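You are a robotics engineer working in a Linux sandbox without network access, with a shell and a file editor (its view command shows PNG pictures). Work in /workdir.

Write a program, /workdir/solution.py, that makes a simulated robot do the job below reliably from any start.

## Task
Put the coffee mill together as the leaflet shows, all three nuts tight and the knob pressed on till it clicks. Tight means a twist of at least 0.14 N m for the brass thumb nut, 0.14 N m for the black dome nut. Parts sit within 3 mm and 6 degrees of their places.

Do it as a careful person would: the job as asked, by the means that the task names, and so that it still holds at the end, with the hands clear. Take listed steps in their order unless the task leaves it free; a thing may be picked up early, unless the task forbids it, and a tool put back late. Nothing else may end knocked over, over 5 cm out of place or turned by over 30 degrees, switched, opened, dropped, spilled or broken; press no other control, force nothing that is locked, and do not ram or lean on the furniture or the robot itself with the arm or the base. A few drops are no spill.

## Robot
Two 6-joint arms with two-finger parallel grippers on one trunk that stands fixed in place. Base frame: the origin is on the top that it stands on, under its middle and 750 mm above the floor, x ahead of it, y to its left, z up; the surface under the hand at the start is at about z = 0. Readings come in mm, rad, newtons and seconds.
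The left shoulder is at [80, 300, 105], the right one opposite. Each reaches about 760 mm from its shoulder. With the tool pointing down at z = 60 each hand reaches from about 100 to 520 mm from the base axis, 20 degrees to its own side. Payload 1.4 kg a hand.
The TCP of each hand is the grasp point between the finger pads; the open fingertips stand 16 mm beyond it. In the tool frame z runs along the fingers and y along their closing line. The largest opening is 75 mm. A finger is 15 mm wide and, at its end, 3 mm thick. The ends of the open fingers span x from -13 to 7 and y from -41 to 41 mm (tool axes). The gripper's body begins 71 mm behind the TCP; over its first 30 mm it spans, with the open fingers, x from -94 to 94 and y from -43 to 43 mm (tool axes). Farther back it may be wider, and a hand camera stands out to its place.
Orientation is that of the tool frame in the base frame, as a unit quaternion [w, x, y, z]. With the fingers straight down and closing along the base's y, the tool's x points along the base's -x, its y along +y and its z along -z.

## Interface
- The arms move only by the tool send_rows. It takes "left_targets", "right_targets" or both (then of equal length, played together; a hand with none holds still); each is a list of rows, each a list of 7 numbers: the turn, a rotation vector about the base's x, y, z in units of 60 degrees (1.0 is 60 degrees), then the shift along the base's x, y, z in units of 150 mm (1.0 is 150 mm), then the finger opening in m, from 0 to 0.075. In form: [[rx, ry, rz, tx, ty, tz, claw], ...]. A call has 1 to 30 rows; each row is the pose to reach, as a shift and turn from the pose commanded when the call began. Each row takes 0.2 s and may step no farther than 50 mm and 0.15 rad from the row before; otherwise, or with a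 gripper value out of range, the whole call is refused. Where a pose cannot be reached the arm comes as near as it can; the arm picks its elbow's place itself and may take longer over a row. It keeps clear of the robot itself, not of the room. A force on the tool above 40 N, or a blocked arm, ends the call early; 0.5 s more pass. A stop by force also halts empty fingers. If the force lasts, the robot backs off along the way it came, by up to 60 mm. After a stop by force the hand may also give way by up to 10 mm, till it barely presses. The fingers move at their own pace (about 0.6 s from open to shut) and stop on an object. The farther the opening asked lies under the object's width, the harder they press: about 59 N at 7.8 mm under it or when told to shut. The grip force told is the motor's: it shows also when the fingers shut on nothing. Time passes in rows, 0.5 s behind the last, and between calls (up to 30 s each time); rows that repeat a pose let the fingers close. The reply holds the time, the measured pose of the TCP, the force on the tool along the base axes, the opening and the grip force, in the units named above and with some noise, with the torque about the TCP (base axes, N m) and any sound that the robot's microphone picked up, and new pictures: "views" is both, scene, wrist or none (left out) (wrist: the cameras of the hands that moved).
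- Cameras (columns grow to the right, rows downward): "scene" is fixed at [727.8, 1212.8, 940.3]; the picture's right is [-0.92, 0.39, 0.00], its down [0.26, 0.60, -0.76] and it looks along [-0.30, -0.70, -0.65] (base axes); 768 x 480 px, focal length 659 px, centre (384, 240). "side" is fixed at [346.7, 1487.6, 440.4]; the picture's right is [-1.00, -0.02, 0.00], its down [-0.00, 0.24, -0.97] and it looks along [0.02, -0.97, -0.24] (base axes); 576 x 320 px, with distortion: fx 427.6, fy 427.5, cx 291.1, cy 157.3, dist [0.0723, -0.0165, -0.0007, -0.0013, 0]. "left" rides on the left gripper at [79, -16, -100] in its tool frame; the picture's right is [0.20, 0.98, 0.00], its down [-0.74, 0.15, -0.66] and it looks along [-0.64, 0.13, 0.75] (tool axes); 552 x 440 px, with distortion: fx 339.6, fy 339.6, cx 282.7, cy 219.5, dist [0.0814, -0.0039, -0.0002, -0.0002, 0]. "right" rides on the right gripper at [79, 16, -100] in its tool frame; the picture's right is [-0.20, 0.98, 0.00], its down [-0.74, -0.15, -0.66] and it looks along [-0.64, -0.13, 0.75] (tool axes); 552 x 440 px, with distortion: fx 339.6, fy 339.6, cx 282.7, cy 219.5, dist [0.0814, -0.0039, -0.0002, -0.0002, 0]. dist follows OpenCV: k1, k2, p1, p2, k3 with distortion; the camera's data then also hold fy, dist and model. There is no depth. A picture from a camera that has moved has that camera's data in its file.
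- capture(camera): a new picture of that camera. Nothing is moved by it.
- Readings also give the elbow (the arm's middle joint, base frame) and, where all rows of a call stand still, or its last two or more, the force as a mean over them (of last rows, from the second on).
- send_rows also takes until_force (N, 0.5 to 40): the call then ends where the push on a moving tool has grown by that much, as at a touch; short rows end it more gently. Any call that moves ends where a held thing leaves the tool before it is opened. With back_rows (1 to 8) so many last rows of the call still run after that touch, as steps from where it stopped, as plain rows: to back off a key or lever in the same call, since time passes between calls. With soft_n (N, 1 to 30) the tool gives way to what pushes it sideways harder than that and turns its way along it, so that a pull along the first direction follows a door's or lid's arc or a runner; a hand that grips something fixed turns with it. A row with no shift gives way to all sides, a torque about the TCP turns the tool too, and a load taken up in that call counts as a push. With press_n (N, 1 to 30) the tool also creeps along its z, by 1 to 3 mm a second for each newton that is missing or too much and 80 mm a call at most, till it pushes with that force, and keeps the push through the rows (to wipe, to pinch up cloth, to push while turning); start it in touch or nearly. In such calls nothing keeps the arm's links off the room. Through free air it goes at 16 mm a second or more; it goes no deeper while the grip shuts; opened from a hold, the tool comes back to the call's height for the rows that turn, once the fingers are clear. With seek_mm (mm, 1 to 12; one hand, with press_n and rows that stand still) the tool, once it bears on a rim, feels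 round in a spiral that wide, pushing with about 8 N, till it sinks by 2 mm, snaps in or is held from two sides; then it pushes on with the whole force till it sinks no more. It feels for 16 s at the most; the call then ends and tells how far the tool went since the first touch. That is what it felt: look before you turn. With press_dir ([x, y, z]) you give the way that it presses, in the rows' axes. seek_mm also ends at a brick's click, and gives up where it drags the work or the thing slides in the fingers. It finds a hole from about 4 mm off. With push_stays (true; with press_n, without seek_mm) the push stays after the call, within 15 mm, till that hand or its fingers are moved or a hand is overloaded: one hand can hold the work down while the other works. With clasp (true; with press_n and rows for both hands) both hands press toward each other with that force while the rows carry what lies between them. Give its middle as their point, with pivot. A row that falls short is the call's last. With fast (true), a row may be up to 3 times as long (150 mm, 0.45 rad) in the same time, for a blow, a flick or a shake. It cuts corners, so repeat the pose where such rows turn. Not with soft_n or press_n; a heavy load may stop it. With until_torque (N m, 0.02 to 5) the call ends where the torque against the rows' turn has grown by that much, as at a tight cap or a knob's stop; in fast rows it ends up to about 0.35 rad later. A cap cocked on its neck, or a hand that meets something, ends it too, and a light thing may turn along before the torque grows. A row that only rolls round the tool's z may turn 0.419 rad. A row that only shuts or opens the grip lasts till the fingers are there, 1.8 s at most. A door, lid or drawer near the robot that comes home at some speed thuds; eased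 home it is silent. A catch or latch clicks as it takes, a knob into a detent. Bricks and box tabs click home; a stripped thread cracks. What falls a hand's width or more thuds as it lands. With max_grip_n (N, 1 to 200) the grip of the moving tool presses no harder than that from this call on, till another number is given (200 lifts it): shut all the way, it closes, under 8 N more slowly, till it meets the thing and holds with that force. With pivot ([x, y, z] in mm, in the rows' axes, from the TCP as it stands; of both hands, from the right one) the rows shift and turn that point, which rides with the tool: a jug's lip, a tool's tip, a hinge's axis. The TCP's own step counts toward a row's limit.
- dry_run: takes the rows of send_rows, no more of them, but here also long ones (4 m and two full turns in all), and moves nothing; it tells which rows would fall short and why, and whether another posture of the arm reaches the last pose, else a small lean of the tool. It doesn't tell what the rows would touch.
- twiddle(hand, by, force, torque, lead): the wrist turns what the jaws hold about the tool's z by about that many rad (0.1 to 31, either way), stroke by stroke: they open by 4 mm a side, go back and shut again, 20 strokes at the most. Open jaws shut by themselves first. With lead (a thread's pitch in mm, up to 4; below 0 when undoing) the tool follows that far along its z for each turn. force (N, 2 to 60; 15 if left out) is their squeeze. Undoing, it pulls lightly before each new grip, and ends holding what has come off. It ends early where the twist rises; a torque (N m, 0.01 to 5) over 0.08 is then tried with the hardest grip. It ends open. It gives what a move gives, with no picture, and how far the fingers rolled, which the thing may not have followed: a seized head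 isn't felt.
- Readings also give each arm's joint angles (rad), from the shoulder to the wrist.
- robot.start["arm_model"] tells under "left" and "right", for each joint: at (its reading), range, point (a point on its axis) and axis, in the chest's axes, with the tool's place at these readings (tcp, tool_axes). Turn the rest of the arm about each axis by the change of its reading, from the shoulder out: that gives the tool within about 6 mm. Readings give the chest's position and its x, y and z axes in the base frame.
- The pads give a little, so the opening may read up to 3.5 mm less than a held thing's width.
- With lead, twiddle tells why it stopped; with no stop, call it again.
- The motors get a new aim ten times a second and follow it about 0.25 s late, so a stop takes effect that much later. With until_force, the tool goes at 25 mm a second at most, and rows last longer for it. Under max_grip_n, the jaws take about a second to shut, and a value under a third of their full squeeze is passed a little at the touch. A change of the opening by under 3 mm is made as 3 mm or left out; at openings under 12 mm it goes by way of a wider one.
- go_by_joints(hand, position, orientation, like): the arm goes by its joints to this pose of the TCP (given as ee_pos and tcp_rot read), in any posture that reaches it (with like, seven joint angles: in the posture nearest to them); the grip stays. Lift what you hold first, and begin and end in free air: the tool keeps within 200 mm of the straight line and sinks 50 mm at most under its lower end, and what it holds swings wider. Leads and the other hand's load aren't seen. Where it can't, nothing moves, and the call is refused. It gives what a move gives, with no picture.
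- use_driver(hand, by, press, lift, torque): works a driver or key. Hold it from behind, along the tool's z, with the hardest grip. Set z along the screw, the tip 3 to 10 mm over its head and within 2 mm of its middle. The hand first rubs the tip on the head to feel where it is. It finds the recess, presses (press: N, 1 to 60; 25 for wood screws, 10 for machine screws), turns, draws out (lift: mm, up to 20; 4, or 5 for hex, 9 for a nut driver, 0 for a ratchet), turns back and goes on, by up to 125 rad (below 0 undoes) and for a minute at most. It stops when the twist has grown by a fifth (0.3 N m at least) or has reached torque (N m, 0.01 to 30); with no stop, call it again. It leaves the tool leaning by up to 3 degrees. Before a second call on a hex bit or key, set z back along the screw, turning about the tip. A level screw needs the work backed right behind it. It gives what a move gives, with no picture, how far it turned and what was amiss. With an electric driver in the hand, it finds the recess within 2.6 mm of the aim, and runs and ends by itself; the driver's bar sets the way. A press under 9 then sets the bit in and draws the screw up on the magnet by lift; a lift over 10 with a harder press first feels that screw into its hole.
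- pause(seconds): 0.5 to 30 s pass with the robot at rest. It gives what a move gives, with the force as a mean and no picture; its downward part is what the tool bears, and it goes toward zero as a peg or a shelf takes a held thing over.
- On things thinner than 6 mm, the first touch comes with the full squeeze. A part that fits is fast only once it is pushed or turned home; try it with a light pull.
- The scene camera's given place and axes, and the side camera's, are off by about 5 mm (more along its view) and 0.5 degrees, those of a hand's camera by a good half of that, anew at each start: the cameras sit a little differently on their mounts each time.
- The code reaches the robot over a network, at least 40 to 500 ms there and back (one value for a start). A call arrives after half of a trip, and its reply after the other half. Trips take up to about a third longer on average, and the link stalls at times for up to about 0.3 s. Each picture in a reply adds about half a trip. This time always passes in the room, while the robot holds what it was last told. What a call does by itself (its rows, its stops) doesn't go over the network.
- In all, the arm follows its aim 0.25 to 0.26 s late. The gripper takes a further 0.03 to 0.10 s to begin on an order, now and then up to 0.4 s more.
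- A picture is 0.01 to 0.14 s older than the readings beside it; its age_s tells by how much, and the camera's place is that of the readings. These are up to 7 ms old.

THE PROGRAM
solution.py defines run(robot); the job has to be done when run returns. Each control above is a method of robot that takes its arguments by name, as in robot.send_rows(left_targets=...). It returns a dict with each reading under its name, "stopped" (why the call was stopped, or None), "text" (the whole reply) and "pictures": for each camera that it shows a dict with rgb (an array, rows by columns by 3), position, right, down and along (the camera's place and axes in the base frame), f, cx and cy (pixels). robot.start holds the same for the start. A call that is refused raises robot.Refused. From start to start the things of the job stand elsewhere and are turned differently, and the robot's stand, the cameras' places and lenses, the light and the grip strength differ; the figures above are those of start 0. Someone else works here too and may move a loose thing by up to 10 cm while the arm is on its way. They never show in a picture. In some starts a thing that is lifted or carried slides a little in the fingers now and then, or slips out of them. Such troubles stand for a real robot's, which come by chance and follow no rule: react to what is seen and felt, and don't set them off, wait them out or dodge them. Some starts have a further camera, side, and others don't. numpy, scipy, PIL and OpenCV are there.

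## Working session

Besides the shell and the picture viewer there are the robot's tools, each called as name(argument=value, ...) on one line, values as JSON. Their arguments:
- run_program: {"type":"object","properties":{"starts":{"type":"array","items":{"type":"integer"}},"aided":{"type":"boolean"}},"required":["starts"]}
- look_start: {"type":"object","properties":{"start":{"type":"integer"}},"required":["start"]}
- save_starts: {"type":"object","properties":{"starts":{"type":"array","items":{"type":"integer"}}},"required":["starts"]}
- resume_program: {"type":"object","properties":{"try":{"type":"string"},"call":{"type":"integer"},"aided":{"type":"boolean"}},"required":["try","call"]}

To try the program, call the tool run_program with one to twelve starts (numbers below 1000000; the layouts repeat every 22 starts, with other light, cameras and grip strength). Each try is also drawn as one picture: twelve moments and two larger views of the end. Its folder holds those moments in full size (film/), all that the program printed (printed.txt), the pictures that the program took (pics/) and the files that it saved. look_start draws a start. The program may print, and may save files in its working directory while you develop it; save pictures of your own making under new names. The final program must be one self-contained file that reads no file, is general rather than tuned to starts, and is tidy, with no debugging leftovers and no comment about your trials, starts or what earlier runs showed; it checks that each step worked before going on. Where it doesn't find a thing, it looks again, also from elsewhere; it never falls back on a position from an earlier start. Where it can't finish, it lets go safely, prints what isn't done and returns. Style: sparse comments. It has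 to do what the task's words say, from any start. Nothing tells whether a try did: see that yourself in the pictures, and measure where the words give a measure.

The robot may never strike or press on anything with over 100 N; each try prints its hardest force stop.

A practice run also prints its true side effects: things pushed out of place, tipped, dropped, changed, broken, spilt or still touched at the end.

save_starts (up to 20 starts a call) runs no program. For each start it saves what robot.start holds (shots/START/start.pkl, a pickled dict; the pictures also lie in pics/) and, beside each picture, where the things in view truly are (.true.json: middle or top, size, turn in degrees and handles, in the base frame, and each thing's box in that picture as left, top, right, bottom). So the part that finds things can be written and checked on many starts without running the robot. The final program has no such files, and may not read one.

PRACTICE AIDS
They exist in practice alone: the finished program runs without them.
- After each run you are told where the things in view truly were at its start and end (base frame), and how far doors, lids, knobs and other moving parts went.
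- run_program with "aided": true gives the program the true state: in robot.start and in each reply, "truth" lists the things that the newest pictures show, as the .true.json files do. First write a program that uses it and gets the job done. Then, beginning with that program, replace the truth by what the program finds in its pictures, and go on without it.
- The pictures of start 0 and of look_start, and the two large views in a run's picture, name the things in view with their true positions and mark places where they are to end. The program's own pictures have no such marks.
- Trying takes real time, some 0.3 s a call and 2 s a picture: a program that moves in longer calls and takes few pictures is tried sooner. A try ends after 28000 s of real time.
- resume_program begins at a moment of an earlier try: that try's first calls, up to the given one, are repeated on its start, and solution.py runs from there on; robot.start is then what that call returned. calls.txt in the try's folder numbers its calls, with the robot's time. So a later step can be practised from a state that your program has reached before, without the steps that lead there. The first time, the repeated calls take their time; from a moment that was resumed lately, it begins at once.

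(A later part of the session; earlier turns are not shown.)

```bash
cd /workdir; cat src/75_planning.py
```

```text
# ---------------------------------------------------------------- where parts are held and where they belong

TURNS = np.arange(24) * PI / 12


class Hold:
    """Where an upright part is pinched: fingertips down to `level`, across `width`, first opened by `gap` more.
    With a gap below zero the fingers go into a hollow and spread. A `spare` hold is for carrying only."""

    def __init__(self, level, width, headings=TURNS / DEG, at=(0, 0), gap=20, leans=range(-132, 133, 6), spare=False,
                 frame=np.eye(4)):
        self.level, self.width, self.at, self.spare, self.frame = level, width, at, spare, frame
        self.opening, self.shut = width + gap, 0.0 if gap > 0 else OPEN
        self.tools = [self.tool(heading * DEG, lean * DEG) for heading in headings for lean in leans]

    def tool(self, heading, lean):
        R = hand_turn(heading, lean)
        p = vec(*self.at, 0) - R @ PAD
        p[2] = self.level - min(R[2] @ (x, 0, TIP) for x in (-5.4, 5.9))
        return self.frame @ pose(p, R)


class Seat:
    """Where a part belongs on its parent. Along z of `frame` it is free above `clear`, may catch at the
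    `gates` and comes to rest or is let go at `rest`."""

    def __init__(self, parent, place, gates, clear, play, rest=0.0, lean=46, frame=np.eye(4), spot=(0, 0)):
        self.parent, self.place, self.gates, self.clear, self.play = parent, place, gates, clear, play
        self.rest, self.lean, self.frame, self.spot = rest, lean * DEG, frame, spot
        self.level = frame[2, 2] < 0.5

    def way(self, home):
        poses = [home @ self.frame @ pose((*self.spot, h)) @ inv(self.frame) for h in (self.rest, self.clear + 8)]
        return poses + [lifted(poses[-1], RISE)] * int(self.level)


RISE = 45.0
LYING = pose(R=[(0, 0, -1), (-1, 0, 0), (0, 1, 0)])
ACROSS = [h + d for h in (0, 180) for d in (0, 15, -15, 30, -30)]
HOLDS = {
    "body": [Hold(64, 28, gap=-16, leans=(16, 22, 28))],
    "drawer": [Hold(31, 7.9, (0, 180), (0, -3.95), 12)] + [
        Hold(22, 4.9, (90, 270), (x, 45), spare=True) for x in (-42, 42)],
    "ring": [Hold(14, 41.7, [h + d for h in (0, 180) for d in range(-45, 46, 15)])],
    "spindle": [Hold(50, 9.8)],
    "hopper": [Hold(36.5, 18.8, ACROSS, gap=16)] + [
        Hold(36.5, 3.1, (a - 90, a + 90), 38.5 * rz(a * DEG)[:2, 0], 16, range(30, 61, 6), True)
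        for a in (25, 40, 55, 125, 140, 155, 205, 220, 235, 305, 320, 335)],
    "nut": [Hold(4.5, 21.5, gap=16)],
    "lid": [Hold(7, 29.8)],
    "wheel": [Hold(1.5, 39)],
    "crank": [Hold(1, 23.3, (0, 15, -15, 180, 165, 195), gap=16)],
    "dome": [Hold(2.5, 21.4)],
    "knob": [Hold(22, 28.6), Hold(-6, 40, (0, 180), (0, 20), 16, range(-42, 49, 6), True, LYING)],
}
PUSHER = Hold(13, 0, (), (0, -31))
SEATS = {
    "drawer": Seat("body", (0, FRONT, SILL), [107.4], 109, 1.5, 38, 31, frame=pose((0, 107.35, 0)) @ FORWARD, spot=(0, 4.5)),
    "ring": Seat("body", (0, 0, POCKET), [14], 14, 1.0, 6),
    "spindle": Seat("body", (0, 0, POCKET), [8], 30, 0.6),
    "hopper": Seat("body", (0, 0, PLATE), [54.5, 41.9, 33.5, 17, 8], 91, 0.8),
    "nut 1": Seat("body", (STUD, STUD, PLATE + EAR), [12.5], 13, 0.8, 6.3),
    "nut 2": Seat("body", (-STUD, -STUD, PLATE + EAR), [12.5], 13, 0.8, 6.3),
    "lid": Seat("spindle", (0, 0, 60), [45, 32.4, 24], 45, 0.6),
    "wheel": Seat("spindle", (0, 0, 74), [31, 18.4, 10], 31, 0.8),
    "crank": Seat("spindle", (0, 0, 84), [21, 8.4], 21, 0.6),
    "dome": Seat("spindle", (0, 0, 91.4), [13.6], 14, 0.8, 6.7),
    "knob": Seat("crank", (CRANK, 0, 7.4), [15.8], 16, 0.6, 10, 31),
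}
FOOT = (-70, -70), (70, 70)
LANE = (-52, -212), (52, -65)


class Move:
    """An arm, how it holds a thing (G: the tool in the thing's axes) and the pose that the thing is to get."""

    def __init__(self, arm, thing, hold, G, goal):
        self.arm, self.thing, self.hold, self.G, self.goal = arm, thing, hold, G, goal


def filled(P):
    """Points all over the convex figure that the points P span on the table."""
    corners = P[ConvexHull(P[:, :2]).vertices, :2]
    rim = np.vstack([np.linspace(a, b, math.ceil(norm(b - a) / 10), endpoint=False)
                     for a, b in zip(corners, np.roll(corners, -1, 0))])
    rim = rim[np.unique(np.round(rim / 7), axis=0, return_index=True)[1]]
    return np.vstack([rim.mean(0) + (rim[::k] - rim.mean(0)) * s for k, s in ((1, 1), (2, 0.65), (4, 0.3))])


def corners_of(rectangle):
    return np.array([(x, y, 0) for x, _ in rectangle for _, y in rectangle], float)


def gaps(poses, rectangle, P):
    """For each pose, how far the points P stay outside a rectangle in its axes."""
    Q = (P - poses[:, None, :2, 3]) @ poses[:, :2, :2]
    return np.linalg.norm(np.maximum(np.maximum(rectangle[0] - Q, Q - rectangle[1]), 0), axis=2).min(1)


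def longest_run(good):
    """Indices of the longest unbroken stretch of a ring of flags, counting down."""
    n = len(good)
    runs = ([*itertools.takewhile(lambda i: good[i], ((k - j) % n for j in range(n)))] for k in range(n))
    return max(runs, key=len)


class Planner:
    def __init__(self, world):
        self.world, self.site, self.table = world, None, None
        self.holds = {kind: [hold for hold in holds for _ in hold.tools] for kind, holds in HOLDS.items()}
        self.tools = {kind: np.array([G for hold in holds for G in hold.tools]) for kind, holds in HOLDS.items()}
        self.spare = {kind: np.array([hold.spare for hold in holds]) for kind, holds in self.holds.items()}
        self.feet = np.vstack([circle(r, 40, *a.base[:2, 3]) for a in world.arms for r in (100, 60)] + [circle(60, 30)])
        self.swing = Solid([rod(CRANK + 9, -13, 24), rod(CRANK - 6, 7.5, 30, True)], 20, 2)

    def mark_table(self):
        """Take as table only what lies between the things that stand on it."""
        P = [self.outline(t) for t in self.world.things.values() if t.known]
        self.table = ConvexHull(np.vstack(P + [circle(40, 8, *a.base[:2, 3]) for a in self.world.arms] + [circle(40)]))

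    def on_table(self, poses, rectangle):
        P = (poses[:, None, :2, :2] @ corners_of(rectangle)[:, :2, None])[..., 0] + poses[:, None, :2, 3]
        return np.all(P @ self.table.equations[:, :2].T + self.table.equations[:, 2] < 10, (1, 2))

    def outline(self, thing):
        return filled(apply(thing.T, thing.solid.hull))

    def home(self, name, site=None):
        """Where a part will be, with the body at its site and the crank as the leaflet has it."""
        if name == "body":
            return self.site if site is None else site
        return self.home(SEATS[name].parent, site) @ pose(SEATS[name].place)

    def homes(self, thing):
        seat, turns = SEATS[thing.name], thing.solid.turns or 24
        parent = self.world[seat.parent]
        T = parent.T @ pose(seat.place) if parent.done else self.home(thing.name)
        turns = (4 if parent.done else 24) if thing.name == "crank" else turns
        return [T @ flat(0, 0, 2 * PI * k / turns) for k in range(turns)]

    # ------------------------------------------------------------ carrying a part

    def ease(self, arm, thing, ways, seat=None, grips=slice(None)):
        """The cost of each grip (columns) for taking a thing through each list of poses (rows)."""
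        T = np.asarray(ways)[:, :, None] @ self.tools[thing.kind][grips]
        lean, spare = np.arccos(np.clip(-T[..., 2, 2], -1, 1)), self.spare[thing.kind][grips]
        camera = T[..., :3, :] @ (87, 0, -107, 1) - arm.base[:3, 3] * (1, 1, 0)
        fine = (lean < seat.lean) & ~spare if seat else lean < 62 * DEG
        fine &= (np.abs(T[..., 2, 1]) < 0.2) & (T[..., 2, :] @ (-94, 0, -62, 1) > 2) & (camera[..., 2] > 21)
        fine &= np.hypot(camera[..., 0], camera[..., 1]) > 85
        cost = np.full(fine.shape, np.inf)
        cost[fine] = arm.strain(arm.backward(T[fine])) + 0.6 * lean[fine] ** 2
        return cost.max(1) + 0.5 * spare

    def passage(self, arm, thing, way, grip, obstacles):
        """Joint values for a grip along a list of poses, if the open hand has room there; else None."""
        G, opening = self.tools[thing.kind][grip], self.holds[thing.kind][grip].opening
        path = [arm.solve(T @ G, 0.03) for T in [way[0], lifted(way[0], 15), *way[1:]]]
        if any(q is None for q in path) or self.world.room(arm, path, opening, None, obstacles, -2, True) < 0.5:
            return None
        if thing.name != "body" and self.world.room(arm, path[:2], opening, None, [(thing.solid, way[0])], -2, True) < -0.5:
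            return None
        return path

    def takes(self, arm, thing, skip=(), most=40):
        """The easiest grips by which an arm can take a thing where it lies: {grip: (cost, joint values)}."""
        way = [thing.T, lifted(thing.T, self.rise(thing))]
        cost, obstacles = self.ease(arm, thing, [way])[0], self.world.obstacles(skip=[thing, *skip])
        found = {}
        for grip in np.argsort(cost)[:np.isfinite(cost).sum()]:
            path = self.passage(arm, thing, way, grip, obstacles) if len(found) < most else None
            if path:
                found[grip] = cost[grip], path
        return found

    def rise(self, thing):
        """How far a thing has to be lifted to come free."""
        seat = SEATS.get(thing.name)
        if seat and not seat.level and thing.parent is self.world[seat.parent]:
            return max(20.0, seat.clear + 8 - (thing.node.T[2, 3] - seat.place[2]))
        return RISE

    def choose(self, thing, goals, ways, extra, seat=None):
        """The cheapest move that takes a thing through one of the ways."""
        options, obstacles = [], self.world.obstacles(skip=[thing])
        takes = {arm: self.takes(arm, thing, most=150) for arm in self.world.arms}
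        for arm, found in takes.items():
            grips = list(found)
            cost = 2 * self.ease(arm, thing, ways, seat, grips) + [found[g][0] for g in grips] + extra[:, None]
            order = np.argsort(cost, None)[:min(1500, np.isfinite(cost).sum())]
            options += [(cost[k, n], arm, k, grips[n]) for k, n in zip(*np.unravel_index(order, cost.shape))]
        barred = set()
        for _, arm, k, grip in sorted(options, key=lambda o: o[0]):
            G = self.tools[thing.kind][grip]
            key = arm, *np.round((ways[k][0] @ G)[:3].ravel() * 20)
            if key in barred or (arm, grip) in barred:
                continue
            path = self.passage(arm, thing, ways[k], grip, obstacles)
            if path and not arm.allowed(takes[arm][grip][1][::-1]):
                barred.add((arm, grip))
            elif path and arm.allowed(path[::-1]):
                return Move(arm, thing, self.holds[thing.kind][grip], G, goals[k])
            else:
                barred.add(key)
        return None

    def to_seat(self, thing):
        seat, homes = SEATS[thing.name], self.homes(thing)
        extra = np.zeros(len(homes))
        if thing.name == "crank":
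            toward = bearing(self.world.right.base[:3, 3] - homes[0][:3, 3])
            extra += [abs(wrap(yaw_of(T) - toward)) < 50 * DEG for T in homes]
        move = self.choose(thing, homes, np.array([seat.way(T) for T in homes]), extra, seat)
        if move:
            move.goal = inv(self.world[seat.parent].T) @ move.goal
        return move

    def to_spot(self, thing, shun=None):
        """A move to a free spot of the table from which the thing is easier to fit."""
        world, seat = self.world, SEATS[thing.name]
        taken = [self.outline(t) for t in world.things.values() if t.known and t is not thing and not t.done]
        taken += [self.feet, filled(apply(self.site, corners_of(FOOT)))]
        if not world["drawer"].done and thing.name != "drawer":
            taken.append(filled(apply(self.site, corners_of(LANE) * (0.8, 1, 1))))
        if shun:
            taken += [circle(r, 30, *shun.middle[:2]) for r in (40, 80)]
        attitudes = [np.eye(4)] * (thing.name != "spindle")
        if tilt_of(thing.T) > 20 * DEG:
            attitudes.append(shifted(thing.T, thing.middle * (-1, -1, 0)))
        gives = {arm: self.ease(arm, thing, [seat.way(T) for T in self.homes(thing)], seat).min(0)
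                 for arm in world.arms}
        goals, extra = [], []
        for attitude in attitudes:
            shape = apply(attitude, thing.solid.hull)[:, :2]
            rectangle = shape.min(0), shape.max(0)
            spots = np.array([flat(x, y, yaw) for x in range(60, 520, 30) for y in range(-210, 720, 30) for yaw in TURNS])
            spots = spots[self.on_table(spots, rectangle)]
            gap = np.concatenate([gaps(s, rectangle, np.vstack(taken)) for s in np.array_split(spots, 12)])
            cost = (np.maximum(55 - gap, 0) / 30) ** 2 + np.linalg.norm(spots[:, :3, 3] - thing.middle, axis=1) / 1500
            ways = np.stack([spots @ attitude, lifted(spots @ attitude, RISE)], 1)[gap > 12]
            stands = tilt_of(attitude) < 20 * DEG
            promise = np.full(len(ways), np.inf)
            for arm, give in gives.items():
                then = 2 * give
                if not stands and goals:
                    some = np.array(goals[:400])
                    then = np.minimum(then, 3 + self.ease(arm, thing, np.stack([some, lifted(some, RISE)], 1)).min(0))
                grips = np.argsort(then)[:min(150 if stands else 400, np.isfinite(then).sum())]
                if len(grips) and len(ways):
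                    promise = np.minimum(promise, (self.ease(arm, thing, ways, grips=grips) + then[grips]).min(1))
            cost = cost[gap > 12] + np.minimum(promise, 15) + 0.3 * world.rng.random(len(ways))
            cost[np.abs(ways[:, 0] - thing.T)[:, :3].reshape(-1, 12) @ np.tile((20, 20, 20, 1), 3) < 60] += 15
            best = np.argsort(cost)[:1200]
            goals, extra = goals + list(ways[best, 0]), extra + list(cost[best])
        if not goals:
            return None
        ways = np.stack([goals, lifted(goals, RISE)], 1)
        return self.choose(thing, goals, ways, np.array(extra))

    def loose(self):
        return [t for t in self.world.things.values() if t.known and t.name in SEATS and not t.parent]

    def to_clear(self, thing):
        """A move that takes away a neighbour which keeps the hands from a thing."""
        near = [t for t in self.loose() if t is not thing and norm(t.middle - thing.middle) < 240]
        near.sort(key=lambda t: norm(t.middle - thing.middle))
        for skip in [[t] for t in near] + [near[:n] for n in range(2, len(near) + 1)]:
            if any(self.takes(arm, thing, skip, 1) for arm in self.world.arms):
                for other in skip:
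                    move = self.to_spot(other, thing)
                    if move:
                        return move
        return None

    def raking(self, thing, only=None):
        """An arm, its opening, a tool pose that lays a finger over a far thing, and the pull that brings it in."""
        world, options = self.world, []
        arm = only or min(world.arms, key=lambda a: norm(thing.middle - a.base[:3, 3]))
        reach = (thing.middle - arm.base[:3, 3]) * (1, 1, 0)
        out, obstacles = unit(reach), world.obstacles(skip=[thing])
        size = ((apply(thing.T, thing.solid.hull) - thing.middle) @ out).max()
        for beyond, lean, side, width in itertools.product((24, 16, 8, 0, -8), range(44, 84, 3), (1, -1), (0, OPEN)):
            R = hand_turn(bearing(out), lean * DEG, side * PI / 2)
            finger = (SKIN + (0, width / 2, 0)) * (1, -np.sign(R[2, 1]), 1) @ R.T
            T = pose(thing.middle + out * (size + beyond) - finger[:8].mean(0), R)
            T[2, 3] = -finger[:, 2].min()
            options.append((lean - 0.7 * beyond + width / 20 + 3 * (side != arm.side), width, T, size + beyond))
        for _, width, T, lap in sorted(options, key=lambda o: o[0]):
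            for pull in (110, 75, 45) if arm.solve(lifted(T, RISE), 0.01) is not None else ():
                way = [lifted(T, RISE)] + [shifted(T, -out * d) for d in np.linspace(0, lap + pull, 6)]
                path = [arm.solve(P, 0.01) for P in way]
                if all(q is not None for q in path) and world.room(arm, path, width, None, [], -2, True) > 0:
                    if world.room(arm, path, width, None, obstacles, -20, True) > 12:
                        return arm, width, T, -out * (lap + pull)
        raise Stuck(f"the {thing.name} is out of reach")

    def pushing(self, drawer, only=None):
        """An arm and its tool poses (above, before the knob, with the drawer shut) to push the drawer in."""
        world, options = self.world, []
        home, obstacles = world["body"].T @ pose(SEATS["drawer"].place), world.obstacles(skip=[drawer])
        before = home @ pose((0, min(0, (inv(home) @ drawer.T)[1, 3]) - 12, 0))
        for arm, heading, lean in itertools.product([only] if only else world.arms, (0, PI), range(-24, 37, 6)):
            G = turned(PUSHER.tool(heading, lean * DEG), vec(10 * DEG, 0, 0), vec(0, -31, 13))
            poses = [lifted(before @ G, RISE), before @ G, home @ G]
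            path = [arm.solve(T, 0.05) for T in poses]
            if all(q is not None for q in path) and world.room(arm, path, 0, None, obstacles, alone=True) > 2:
                options.append((max(arm.strain(q) for q in path) + (lean * DEG) ** 2, arm, poses))
        if not options:
            raise Stuck("the drawer cannot be pushed in")
        return min(options, key=lambda o: o[0])[1:]

    # ------------------------------------------------------------ turning a nut

    def mill(self, site, names=("body", "drawer", "spindle", "hopper")):
        """What stands in the way of the hands once the mill is built up at a site."""
        world = self.world
        return ([(world[n].solid, self.home(n, site)) for n in names] +
                [(world[n].solid, world[n].T) for n in ("easel", "block") if world[n].known])

    def circles(self, arm, thing, axis, obstacles):
        """For some leans: the grip, and joint values at every turn about a nut where the open hand has room."""
        hold = HOLDS[thing.kind][0]
        for lean in (8, 16, 24, 32, 40):
            G, ring = lifted(hold.tool(0, lean * DEG), 2.5 * (thing.kind == "dome")), []
            for turn in np.arange(48) * PI / 24:
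                q = arm.solve(axis @ flat(0, 0, turn) @ G, 0.05)
                free = q is not None and self.world.room(arm, [q], hold.width + 12, None, obstacles, alone=True) > 2
                ring.append(q if free else None)
            yield G, ring

    def posts(self, arm, axis, obstacles, crank):
        """Tool poses (outside, inside the crank's circle) in which shut fingers bar the crank's way."""
        toward = bearing(arm.base[:3, 3] - axis[:3, 3])
        for side, lean in itertools.product(np.arange(-60, 61, 15) * DEG, (50 * DEG, 65 * DEG, 80 * DEG)):
            out, R = rz(toward + side)[:, 0], hand_turn(toward + side + PI, lean)
            poses = [pose(axis[:3, 3] + out * r - 24 * UP - R @ (5.9, 0, TIP), R) for r in (115, 70)]
            path = [arm.solve(T, 0.05) for T in poses]
            if crank is not None and abs(wrap(toward + side - crank)) < 25 * DEG or any(q is None for q in path):
                continue
            if self.world.room(arm, path, 0, None, obstacles, alone=True) > 8:
                yield poses, outer_balls(arm, path[1], 0), float(arm.strain(path[1]))

    def turning(self, thing, site, obstacles, crank=None):
        """How to turn a nut: (worth, arm, grip, stroke as (from, to), the other hand's post), or None."""
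        axis, options = self.home(thing.name, site), []
        for arm in self.world.arms:
            if options and max(o[0] for o in options) > 90 * DEG:
                break
            posts, extra = [(None, None, 0)], []
            if thing.name == "dome":
                posts = list(self.posts(self.world.other(arm), axis, obstacles, crank))
                extra = [(self.swing, self.home("crank", site))]
            for G, ring in self.circles(arm, thing, axis, obstacles + extra) if posts else ():
                hands = [q is not None and outer_balls(arm, q, 35) for q in ring]
                for post, shape, strain in posts:
                    run = longest_run([h is not False and (post is None or apart(h, shape) > 16) for h in hands])
                    span = (len(run) - 1) * PI / 24
                    if span > 45 * DEG:
                        worth = min(span, 170 * DEG) + 0.8 * (-G[2, 2] - 1) - 0.2 * strain
                        options.append((worth, arm, G, (run[0] * PI / 24, run[0] * PI / 24 - span), post))
        return max(options, key=lambda o: o[0], default=None)

    # ------------------------------------------------------------ the body's site

    def level_way(self, arm, body, G, goal, obstacles):
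        """Joint values that lift the body, carry it upright to a pose and hold it above that."""
        def polar(T):
            d = T[:3, 3] - arm.base[:3, 3]
            return vec(bearing(d), math.hypot(d[0], d[1]), wrap(yaw_of(T @ G @ pose(R=DOWN)) - bearing(d)))

        start, end, load = polar(body.T), polar(goal), (body, inv(G))
        n = 2 + int(np.abs((end - start) * (300, 1, 100)).max() / 15)
        for bulge, rise in itertools.product((0, 50, -50, 100, 160), (60, 75, 45, 90, 32)):
            path = []
            for t in np.linspace(0, 1, n):
                swing, far, turn = start + (end - start) * t + (0, bulge * math.sin(PI * t), 0)
                T = flat(*(arm.base[:2, 3] + far * rz(swing)[:2, 0]), swing + turn - yaw_of(G @ pose(R=DOWN)), rise)
                path.append(arm.solve(T @ G, 0.03))
            if all(q is not None for q in path) and self.world.room(arm, path, 15, load, obstacles, alone=True) > 14:
                return path
        return None

    def to_site(self, site, skip=()):
        """A move of the body to a site, with its way; or None."""
        body = self.world["body"]
        obstacles = self.world.obstacles(skip=[body, *skip])
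        for arm in self.world.arms:
            for grip in self.takes(arm, body, skip):
                G = self.tools["body"][grip]
                if self.passage(arm, body, [site, lifted(site, RISE)], grip, obstacles):
                    move = Move(arm, body, HOLDS["body"][0], G, site)
                    move.path = self.level_way(arm, body, G, site, obstacles)
                    if move.path:
                        return move
        return None

    def in_the_way(self, sites, moved):
        """For each loose part, at which of the sites it would have to be cleared away, and how near it is."""
        for thing in self.loose():
            foot, lane = (gaps(sites, rectangle, self.outline(thing)) for rectangle in (FOOT, LANE))
            yield thing, moved & (foot < 22) | (lane < 10) & (thing.name != "drawer"), foot

    def workable(self, site):
        """Whether the steps that need most room can be done at a site."""
        world, obstacles = self.world, self.mill(site, ["body"])
        drawer, seat = world["drawer"], SEATS["drawer"]
        way = seat.way(self.home("drawer", site))
        if not any(self.passage(arm, drawer, way, grip, obstacles) for arm in world.arms
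                   for grip in np.flatnonzero(np.isfinite(self.ease(arm, drawer, [way], seat)[0]))):
            return False
        plans = (self.turning(world[name], site, self.mill(site)) for name in ("dome", "nut 1", "nut 2"))
        return all(plan and plan[0] > 65 * DEG for plan in plans)

    def choose_site(self):
        """Choose where the mill is built: both arms reach it there and the drawer has room to go in."""
        world, body, left = self.world, self.world["body"], self.world.left
        sites = np.array([flat(*body.T[:2, 3], yaw_of(body.T))] + [
            flat(*(left.base[:2, 3] + far * rz(swing * DEG)[:2, 0]), yaw)
            for far in range(240, 390, 20) for swing in range(-78, 19, 4) for yaw in TURNS])
        moved = np.arange(len(sites)) > 0
        cost = moved * 3 + np.linalg.norm(sites[:, :3, 3] - body.T[:3, 3], axis=1) / 400
        cost += (np.maximum(np.linalg.norm(sites[:, :3, 3] - world.right.base[:3, 3], axis=1) - 600, 0) / 90) ** 2
        cost += (np.maximum(275 - np.linalg.norm(sites[:, :2, 3] - left.base[:2, 3], axis=1), 0) / 35) ** 2
        fixed = np.vstack([self.feet] + [self.outline(world[n]) for n in ("easel", "block") if world[n].known])
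        cost[(gaps(sites, LANE, fixed) < 10) | moved & ((gaps(sites, FOOT, fixed) < 22) | ~self.on_table(sites, FOOT))] = np.inf
        for thing, blocks, gap in self.in_the_way(sites, moved):
            cost += np.where(blocks, 2 + (thing.solid.radius > 60), np.maximum(45 - gap, 0) / 45)
        sites, moved, cost = (a[np.isfinite(cost)] for a in (sites, moved, cost))
        for name, weight in (("drawer", 0.7), ("hopper", 0.3), ("knob", 0.7)):
            seat, thing = SEATS[name], world[name]
            ways = sites[:, None] @ np.array(seat.way(self.home(name, np.eye(4))))
            relays = [1.5 * np.isinf(self.ease(arm, thing, [[thing.T]])) * (name == "drawer") for arm in world.arms]
            cost += np.min([weight * self.ease(arm, thing, ways, seat) + relay + (arm is not left)
                            for arm, relay in zip(world.arms, relays)], (0, 2))
        lifts = [self.ease(arm, body, np.stack([sites, lifted(sites, RISE)], 1)) +
                 self.ease(arm, body, [[body.T, lifted(body.T, 32)]]) for arm in world.arms]
        cost += np.where(moved, 0.3 * np.min(lifts, (0, 2)), 0)
        for _ in range(40):
            k = np.argmin(cost)
            if not np.isfinite(cost[k]):
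                break
            blockers = [thing for thing, blocks, _ in self.in_the_way(sites[[k]], moved[[k]]) if blocks[0]]
            alike = (np.linalg.norm(sites[:, :3, 3] - sites[k, :3, 3], axis=1) < 30) & (sites[:, :3, 0] @ sites[k, :3, 0] > 0.9)
            if (not moved[k] or self.to_site(sites[k], blockers)) and self.workable(sites[k]):
                self.site = sites[k]
                return bool(moved[k])
            cost[alike] += 1.5
            cost[k] = np.inf
        raise Stuck("there is no room to build the mill")
```

```bash
cd /workdir; cat src/80_handling.py; cat dev/F0.py dev/H.py
```

```text
# ---------------------------------------------------------------- fitting a held part

SPOTS = np.array([(x, y) for x in np.arange(-4, 4.1, 0.25) for y in np.arange(-4, 4.1, 0.25)])


class Fitting:
    """A held part on its way to its seat. Heights and offsets count from the seat, in its frame."""

    def __init__(self, world, move):
        self.world, self.arm, self.thing, self.goal = world, move.arm, move.thing, move.goal
        self.seat = SEATS[self.thing.name]
        self.parent, self.depth = world[self.seat.parent], 9.0 if self.seat.level else 4.5
        self.spot, self.turn, self.doubt, self.drift = vec(*self.seat.spot), 0.0, 1.0, np.zeros(2)

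    def offset(self):
        return twist(self.parent.T @ self.goal @ self.seat.frame, self.thing.T @ self.seat.frame)

    def tool_at(self, height, spot=None, turn=0.0):
        place = flat(*(self.spot if spot is None else spot), self.turn + turn, height)
        return self.parent.T @ self.goal @ self.seat.frame @ place @ inv(self.thing.node.T @ self.seat.frame)

    def joints(self, height, spot=None, rise=0.0, turn=0.0):
        q = self.arm.solve(lifted(self.tool_at(height, spot, turn), rise), 0.005)
        if q is None:
            raise Stuck(f"the {self.thing.name} cannot be brought to its place")
        return q

    def touched(self, height):
        U = (self.parent.tool() @ (self.goal @ self.seat.frame)).inverse() @ self.thing.tool() @ self.seat.frame
        self.world.belief.tell(U, pose(U.T[:3, 3] * (1, 1, 0) + height * UP, U.T[:3, :3]), (FREE, FREE, 0.5), FREE)

    def sink(self, height):
        """Aim the part at a height. Gives the height that it comes to."""
        now = self.offset()[2]
        self.arm.follow([self.joints(h) for h in np.linspace(now, height, 2 + int(abs(now - height) / 5))[1:]], 6)
        return self.offset()[2]

    def peck(self, gate):
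        """Try the likeliest spots on a rim in turn till the part sinks."""
        centre, play = vec(*self.seat.spot), self.seat.play
        spots = SPOTS * (1, 0.3 if self.seat.level else 1) + centre
        chance = np.exp(-0.5 * np.sum(SPOTS ** 2, 1) / self.doubt ** 2)
        near = cdist(spots, spots) < play + 0.3
        for _ in range(7):
            chance *= 1 - 0.85 * np.exp(-(np.linalg.norm(spots - self.offset()[:2], axis=1) / play) ** 4)
            spot = spots[np.argmax(near @ chance)]
            path = [self.joints(gate + h * self.depth, spot - self.drift) for h in (0.55, 0.55, -0.2, -1)]
            self.arm.follow([self.joints(gate + 0.55 * self.depth, self.offset()[:2])] + path)
            offset = self.offset()
            self.drift += 0.4 * (offset[:2] - spot)
            if offset[2] < gate - 0.4 * self.depth:
                self.spot = offset[:2]
                return True
        return False

    def rub(self, gate):
        """Slide and twirl a part that is already caught on the spindle to and fro, under a light push."""
        arm, point = self.arm, self.thing.node.T[:3, 3]
        twirl = (11 if self.thing.name == "crank" else 3) * DEG
        for way in self.world.rng.uniform(0, PI) + vec(0, 1.9, 0.9, 2.6, 1.4):
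            spot, rows = self.offset()[:2], []
            for push, turn in zip((1, 1, 0, -0.4, -0.7, -1, -1, 0, 0.4, 0.7, 1, 0), (1, 1, 0, -1, -1, 0) * 2):
                q = self.joints(gate - 0.3, spot, turn=turn * twirl)
                rows.append(q + arm.yielded(q, 3 * push * rz(way)[:, 0] - 2 * UP, point))
            arm.play(rows)
            if self.offset()[2] < gate - 1.6:
                self.spot = self.offset()[:2] / 2
                return True
        return False

    def pass_gate(self, gate):
        arm, above = self.arm, gate + 0.7 * self.depth
        caught = self.seat.parent == "spindle" and gate < self.seat.gates[0]
        if self.offset()[2] > above + 2:
            arm.line(self.tool_at(above), 10)
            self.world.watch(arm, self.parent)
        if self.offset()[2] > gate + 1:
            arm.settle(self.tool_at(min(above, self.offset()[2])), 0.6, (self.thing.node.T @ self.seat.frame)[:3, 3],
                       counts=(1, 1, 1 if self.seat.level else 0.2))
        square = caught and self.thing.name == "crank"
        for self.turn in vec(*(0, 25, -25, 0, 45) if square else (0, 0, 1, -1, 0)) * DEG + self.turn:
            if self.sink(gate - self.depth) < gate - 0.45 * self.depth:
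                return True
            self.world.watch(arm, self.parent)
            if self.offset()[2] < gate - 0.7 * self.depth:
                return True
            if abs(self.offset()[2] - gate) < 3:
                self.touched(gate)
            if caught and self.rub(gate) or not square and self.peck(gate):
                return True
            self.doubt *= 1.35
            arm.follow([self.joints(above, self.offset()[:2])])
            self.world.watch(arm, self.parent)
        return False

    def lower(self):
        """Bring the part in as far as it goes by itself."""
        seat, arm = self.seat, self.arm
        self.world.travel(arm, self.joints(seat.clear + 8, rise=RISE * seat.level))
        self.world.watch(arm, self.parent, True)
        if seat.level:
            arm.line(self.tool_at(seat.clear + 10))
            self.world.watch(arm, self.parent)
        for gate in seat.gates:
            if not self.pass_gate(gate):
                return False
        if seat.level:
            self.sink(seat.rest)
            arm.line(self.tool_at(seat.rest, (0, -1)), 6)
            return self.offset()[2] < seat.rest + 12
        return any(self.sink(seat.rest - k * self.depth) < seat.rest + 2 for k in (0.9, 2))

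    def withdraw(self):
        self.sink(self.seat.clear + 8)

    def press(self):
        """Push straight down, harder step by step, till the part clicks home."""
        arm, point, trim = self.arm, self.thing.node.T[:3, 3], np.zeros(6)
        arm.heard, self.spot = "", self.offset()[:2]
        for force in (4, 8, 12, 16, 20, 24, 28, 32, 36):
            q = self.joints(self.offset()[2])
            trim += 0.6 * (q - arm.q)
            arm.play([q + trim + arm.yielded(q, -force * UP, point)], 10)
            if "click" in arm.heard:
                break
        arm.play([arm.q], 12)
        return "click" in arm.heard


# ---------------------------------------------------------------- turning a nut

TWIST = 0.2


class Turning:
    """Strokes of a hand about a nut's axis. Turns count anticlockwise; a tightening stroke goes from hi to lo."""

    def __init__(self, world, thing, arm, G, stroke):
        self.world, self.thing, self.arm, self.G, (self.hi, self.lo) = world, thing, arm, G, stroke
        self.opening, self.at = HOLDS[thing.kind][0].width + 12, self.hi
        self.place = np.add(SEATS[thing.name].place, UP * POCKET * (thing.name == "dome"))

    def tool_at(self, turn, height=0.0):
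        return self.world["body"].T @ pose(self.place + height * UP, rz(turn)) @ self.G

    def arc(self, start, end, height=0.0, pace=0.25):
        turns = np.linspace(start, end, 1 + math.ceil(abs(end - start) / pace))[1:]
        path = [self.arm.solve(self.tool_at(turn, height), 0.005) for turn in turns]
        if any(q is None for q in path):
            raise Stuck(f"the {self.thing.name} cannot be turned")
        return path

    def enter(self):
        arm, world = self.arm, self.world
        arm.jaws(self.opening)
        for height, self.at in itertools.product((34, 26, 20), np.linspace(self.hi, self.lo, 6)):
            q = arm.solve(self.tool_at(self.at, height), 0.02)
            if q is not None and world.room(arm, [q], self.opening) > 2:
                break
        world.travel(arm, q, False)
        world.watch(arm, self.thing, True)
        arm.line(self.tool_at(self.at))
        world.watch(arm, self.thing)

    def stroke(self, start, end, force, pace=0.25, torque=None):
        """Go to `start` with open fingers and turn to `end` with this grip. False if the twist stopped the hand."""
        arm = self.arm
        back = [arm.aim] + self.arc(self.at, start)
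        arm.send(back + back[-1:] * 2, [self.opening] * (len(back) + 1) + [0], fast=True, max_grip_n=force)
        turn = self.arc(start, end, -1.0, pace)[:30]
        whole = arm.send(turn, fast=pace > 0.14, **({"until_torque": torque} if torque else {}))
        middle = (start + end) / 2
        self.at = middle + rotvec(arm.T[:3, :3] @ self.tool_at(middle)[:3, :3].T)[2]
        return whole

    def tighten(self):
        """Run the nut down in a light grip, then turn it slowly in a firm one till the twist stops the hand twice."""
        span, stops = self.hi - self.lo, 0
        for _ in range(math.ceil(7 * 2 * PI / span)):
            if not self.stroke(self.hi, self.lo, 15, torque=0.1):
                break
        for _ in range(math.ceil(7 * 2 * PI / span)):
            stops = 0 if self.stroke(self.hi, self.lo, 200, 0.12, TWIST) else stops + 1
            if stops > 1 and self.hi - self.at < 70 * DEG:
                return True
        return False

    def turn_back(self, angle):
        self.arm.follow(self.arc(self.at, self.at + angle))
        self.at += angle

    def turn_by(self, angle):
        for part in np.diff(np.linspace(0, angle, 1 + math.ceil(abs(angle) / (self.hi - self.lo)))):
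            start = min(max(self.at, self.lo - min(part, 0)), self.hi - max(part, 0))
            self.stroke(start, start + part, 27)
        self.arm.jaws(self.opening)

    def leave(self):
        self.arm.jaws(self.opening)
        self.world.rise(self.arm, 32)


# ---- stub finder (truth) and tracing
def tr(cls,name,show=lambda s,r,*a,**k:''):
    f=getattr(cls,name)
    def g(s,*a,**k):
        r=f(s,*a,**k)
        try: x=show(s,r,*a,**k)
        except Exception as e: x='?'+repr(e)
        if x is not None: P_(' ',name,x)
        return r
    setattr(cls,name,g)
def pol(w,T): d=T[:3,3]-w.left.base[:3,3];return '%d/%d/%d'%(math.hypot(*d[:2]),bearing(d)/DEG,yaw_of(T)/DEG)
def mv(m): return m and '%s %s w%.0f lean%.0f q%s'%(m.thing.name,m.arm.name,m.hold.width,math.acos(-m.G[2,2])/DEG,m.arm.solve(m.thing.T@m.G,0))
tr(Planner,'to_seat',lambda s,r,t:mv(r) or 'none '+t.name)
tr(Planner,'to_spot',lambda s,r,t,*a:r and mv(r)+' to '+pol(s.world,r.goal)+' tilt%d'%(tilt_of(r.goal)/DEG) or 'none '+t.name)
tr(Planner,'choose_site',lambda s,r:(r,pol(s.world,s.world['body'].T),pol(s.world,s.site)))
tr(Job,'take',lambda s,r,m:(r,m.thing.name,m.arm.width,'level %.1f/%.1f'%(min(apply(inv(m.hold.frame)@inv(m.thing.T)@m.arm.T,[(-5.4,0,TIP),(5.9,0,TIP)])[:,2]),m.hold.level),'call',s.world.robot.n,'t',s.world.robot.last['time_s'],versus(s.world,m.thing.name)))
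tr(Planner,'raking',lambda s,r,t,*a:(t.name,pol(s.world,t.T),r[1],'lean',math.acos(-r[2][2,2])/DEG,r[2][:3,3],r[3]))
tr(Job,'put',lambda s,r,m:(m.thing.name,f6(twist(m.goal,m.thing.T)).round(1),versus(s.world,m.thing.name)))
tr(Job,'seated',lambda s,r,a,t,*k:(r,t.name,t.node.T[:3,3]-SEATS[t.name].place,'tilt %.1f'%(tilt_of(t.node.T)/DEG),versus(s.world,t.name)))
tr(Fitting,'sink',lambda s,r,h:'%.1f %s F%s'%(h,f6(s.offset()).round(1),s.arm.force))
tr(Fitting,'peck',lambda s,r,g:(g,r,f6(s.offset()).round(1)))
tr(Fitting,'press',lambda s,r:(r,f6(s.offset()).round(1)))
tr(Turning,'stroke',lambda s,r,a,b,f,*k,**kk:'%d>%d at %d f%s %s tq %.2f w%.1f'%(a/DEG,b/DEG,s.at/DEG,f,r,s.arm.torque[2],s.arm.width))
tr(Fitting,'rub',lambda s,r,g,*a:(g,r,f6(s.offset()).round(1)))
tr(Turning,'tighten',lambda s,r:(r,s.thing.name,s.arm.name,s.G[2,2]))
if 'Finder' not in globals():
  class Finder:
    def __init__(s,w): s.world=w
    def survey(s):
        w=s.world;seed(w,layout_of(w.robot))
        for a in w.arms:
            w.gauge_camera(a,Picture(w.robot.start['pictures'][a.name]));a.anchor(a.q);a.follow([a.q+vec(0,-.15,-.09,0,0,0),RAISED+a.q*(1,0,0,0,0,0)])
        for n in ('easel',):
            if not w[n].known: w[n].put(flat(600,400,-PI/2),ON_TABLE)
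        w.park(w.right);a=w.left
        for t in (w['body'],w['drawer']):
            q=w.vantage(a,t.middle,unit((t.middle-a.base[:3,3])*(1,1,0))-1.3*UP,260,[t])
            if q is not None: w.travel(a,q);w.look(a,*w.near(t.middle),keen=[t])
        s.turn(w['knob'],w['knob'].middle)
    def turn(s,t,m):
        w=s.world;a=w.left if m[1]>-50 else w.right;q=w.vantage(a,m,unit((m-a.base[:3,3])*(1,1,0))-1.3*UP,200,[t])
        if q is None: q=vec(bearing(m-a.base[:3,3])+.8,.15,1.64,1.21,-1,1.85)
        w.travel(a,q);pic=w.snap(a);best=[]
        for tilt in t.solid.tilts:
          for y in TURNS if tilt else [0]:
            T=t.solid.resting(m[0],m[1],y,tilt);t.put(T,t.solid.sliding(T,2,6));U=a.camera().inverse()@t.tool()
            f=locate(pic,t.solid,U.T,w.belief.spread(U),w.screens(a.camera().T,a,t),w.rng)
            if f: best.append((f.score,T))
        sc,T=max(best,key=lambda b:b[0]);t.lay(T,2);w.sight(pic,a,t);P_('knob',sc,bearing(T[:3,2])/DEG,[x['yaw'] for x in w.robot.truth if x['name']=='crank knob'])
    def find_lost(s):
        w=s.world
        for t in w.things.values():
            if t.known: continue
            for a in w.arms: w.park(a)
            old=w.robot.truth;new=w.robot.capture(camera='scene')['truth']
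            c=[x for x in new+old if TRUE.get(x['name'])==t.kind and not any(o.known and o.kind==t.kind and norm(o.middle-x['centre'])<12 for o in w.things.values())]
            P_('LOST',t.name,t.middle,c[:1])
            if not c: raise Stuck('stub cannot find '+t.name)
            if t.name=='knob': s.turn(t,vec(*c[0]['centre']))
            elif t.name=='spindle': w['block'].lay(flat(*c[0]['centre'][:2],c[0]['yaw']*DEG),2);t.known=True
            else: t.lay(true_pose(c[0],t.solid),2)
def ck(w,name,job):
    S=dict(n=w.robot.n,cov=w.belief.cov,nodes=[(n.T,n.total) for n in w.belief.nodes],site=job.planner.site,table=job.planner.table,
      things={k:(t.parent and t.parent.name,t.known,t.done,t.slack) for k,t in w.things.items()},
      arms=[(a.q,a.aim,a.bias,a.visited,a.opening,a.held and a.held.name,(a.held_width,a.load)) for a in w.arms])
    pickle.dump(S,open('ck_%s.pkl'%name.replace(' ',''),'wb'));save_arm(); P_('== CK',name,'call',w.robot.n,'t',w.robot.last['time_s'],'real %.0f'%(time.time()-w.robot.t0))
def make_job(robot,path=None):
    if path:
        w=restore(robot,path);S=pickle.load(open(path,'rb'));job=Job.__new__(Job);job.world=w;job.planner=Planner(w);job.finder=Finder(w);job.planner.site,job.planner.table=S['site'],S['table']
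    else:
        pickle.dump(robot.start,open('start.pkl','wb'));job=Job(Proxy(robot))
    return job


# ================= dev harness
import pickle, time, os, builtins, sys
np.set_printoptions(precision=2, suppress=True, linewidth=220)
_log = open('log.txt', 'w')
def P_(*a): builtins.print(*a, file=_log, flush=True)
TRUE = {'coffee mill body':'body','grounds drawer':'drawer','ring burr':'ring','burr spindle':'spindle','copper hopper':'hopper','hopper lid':'lid','grind wheel':'wheel','steel crank':'crank','brass thumb nut':'nut','black dome nut':'dome','crank knob':'knob','leaflet':'easel','spindle block':'block'}
class Proxy:
    def __init__(s, robot, n=0): s._r=robot; s.start=robot.start; s.Refused=robot.Refused; s.n=n; s.truth=robot.start.get('truth'); s.t0=time.time(); s.last=None
    def __getattr__(s, k):
        f=getattr(s._r,k)
        def g(**kw):
            r=f(**kw); s.n+=1
            if r.get('truth'): s.truth=r['truth']
            if k not in('capture','dry_run'):
                s.last=r; h='right' if 'right_targets' in kw and 'left_targets' not in kw else kw.get('hand','left')
                extra=[l for l in r['text'].split('\n') if l!=r['stopped'] and not l.startswith(('time_s','left_','right_','chest','left joints','right joints')) and l]
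                if VERBOSE or extra or r['stopped']: P_('  #%d %s t%.0f n%d'%(s.n,k[:4],r.get('time_s',0),len(kw.get(h+'_targets',[]))),h[0],r.get(h+'_ee_pos'),'F',r.get(h+'_mean force',r.get(h+'_force')),'T',r.get(h+'_torque'),'w',r.get(h+'_width'),r.get(h+'_grip_force'),r['stopped'] or '',*extra)
            return r
        return g
VERBOSE=False
def f6(d): return np.asarray(d)*[1,1,1,57.3,57.3,57.3]
def draw_(pic, items, name):
    im=(255*(pic.rgb[:,:,::-1]/255.)**.7).astype('uint8'); im=cv2.resize(im,None,fx=2,fy=2,interpolation=cv2.INTER_CUBIC)
    for uv,c in items:
        for u,v in (uv+.5)*2-.5: cv2.circle(im,(int(round(u)),int(round(v))),0,c,-1)
    if pic.size[0]==552: im=im[::-1,::-1]
    os.makedirs('o',exist_ok=True); cv2.imwrite('o/%s.jpg'%name,im,[1,90])
LAST=[None]
locate0=locate
def locate(*a):
    LAST[0]=f=locate0(*a);return f
measure0=World.measure
def measure(self,pic,camera,thing,arm=None,*a,**k):
    if not hasattr(pic,'n'): pic.n=self.robot.n; pic.items=[]
    before=inv(camera().T)@thing.T; W0=thing.node.T; f=measure0(self,pic,camera,thing,arm,*a,**k); T=inv(camera().T)@thing.T
    o=Outline(pic,thing.solid,T,self.screens(camera().T,arm,thing),1500)
    if len(o.P): pic.items.append((o.place(T)[0],(0,0,255) if f else (255,0,255))); draw_(pic,pic.items,'%04d'%pic.n)
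    if f: P_('   see#%d'%pic.n,thing.name,'s%.2f p%.2f'%(f.score,f.part),'inn',f6(twist(before,f.T)).round(1),'MOVED' if f.moved else '')
    elif LAST[0]: P_('   see#%d'%pic.n,thing.name,'FAILED %.2f p%.2f'%(LAST[0].score,o.shown/o.whole),f6(twist(before,LAST[0].T)).round(1))
    return f
World.measure=measure
def bbox_mid(t): return apply(t.T,t.solid.middle)
def versus(w,*names):
    for n in names:
        t=w[n]; c=[x for x in w.robot.truth or [] if TRUE.get(x['name'])==n.split()[0]]
        if c:
            x=min(c,key=lambda x:norm(x['centre']-bbox_mid(t))); P_('   truth',n,x['centre'],x['yaw'],x['tilt'],x['foot_top_z'],'est-true',(bbox_mid(t)-x['centre']).round(1),'yaw %.1f tilt %.1f'%(yaw_of(t.T)/DEG,tilt_of(t.T)/DEG))
def true_pose(x,solid):
    R=rz(x['yaw']*DEG)
    if TRUE[x['name']]=='knob' and x['tilt']>45: R=R@rx(KNOB_SIGN*x['tilt']*DEG) if KNOB_AXIS=='x' else R@ry(KNOB_SIGN*x['tilt']*DEG)
    T=pose(x['centre']-R@solid.middle,R)
    if x['tilt']<5 and x['foot_top_z'][0]<1: T[2,3]=0
    return T
KNOB_SIGN=1;KNOB_AXIS='y'
def seed(w,layout):
    sys.path.insert(0,'/workdir/dev'); import layouts; k=1
    for x in layouts.LAY[layout]:
        n=TRUE.get(x['name'])
        if n=='nut': n='nut %d'%k; k+=1
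        if n: w[n].put(true_pose(x,w[n].solid),spread((1,1,.1),(.1,.1,1)))
    T=w['spindle'].T; w['block'].put(flat(T[0,3],T[1,3],yaw_of(T)),spread((1,1,.1),(.1,.1,1))); w['spindle'].put(pose((0,0,14)),spread((.4,.4,.1),(.5,.5,3)),w['block'],spread((.4,.4,.1),(.5,.5,3)))
def ck(w,name,job=None):
    S=dict(n=w.robot.n,cov=w.belief.cov,nodes=[(n.T,n.total) for n in w.belief.nodes],fixed=list(w.fixed),
      things={k:(t.parent and t.parent.name,t.known,t.done,t.slack) for k,t in w.things.items()},
      arms=[(a.q,a.aim,a.bias,a.visited,a.opening,a.held and a.held.name,(a.held_width,a.load)) for a in w.arms])
    pickle.dump(S,open('ck_%s.pkl'%name,'wb'));save_arm(); P_('== CK',name,'call',w.robot.n,'real %.0f'%(time.time()-w.robot.t0))
def restore(robot,path):
    S=pickle.load(open(path,'rb')); r=Proxy(robot,S['n']); st=pickle.load(open(os.path.dirname(path)+'/start.pkl','rb')); pickle.dump(st,open('start.pkl','wb'))
    r.start=st; w=World(r); w.belief.cov=S['cov']
    for n,(T,x) in zip(w.belief.nodes,S['nodes']): n.T,n.total=T,x
    by={**w.things,'left':w.left,'right':w.right,None:None}
    for k,(p,kn,d,sl) in S['things'].items(): t=w[k]; t.parent,t.known,t.done,t.slack=by[p],kn,d,sl
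    for a,(q,aim,b,v,o,h,g) in zip(w.arms,S['arms']):
        if 'left_ee_pos' in robot.start: a.read(robot.start)
        else: a.width=max(o,20)
        a.q,a.aim,a.bias,a.visited,a.opening,a.held,(a.held_width,a.load)=q,aim,b,v,o,by[h],g
    return w
def fresh(robot):
    pickle.dump(robot.start,open('start.pkl','wb')); return World(Proxy(robot))

ARM=[]
send0=Arm.send
def send(self,aims,*a,**k):
    q0,a0=self.q,self.aim;ok=send0(self,aims,*a,**k);ARM.append((self.robot.n,self.name,q0,a0,np.array(aims),self.q,ok,self.held and self.held.name,self.force,k));return ok
Arm.send=send
def save_arm(): pickle.dump(ARM,open('arm.pkl','wb'))
def layout_of(robot):
    sys.path.insert(0,'/workdir/dev'); import layouts
    b=[x for x in robot.start['truth'] if x['name']=='coffee mill body'][0]
    return min(range(22),key=lambda k:min(norm(np.subtract(x['centre'],b['centre'])) for x in layouts.LAY[k] if x['name']==b['name']))
```

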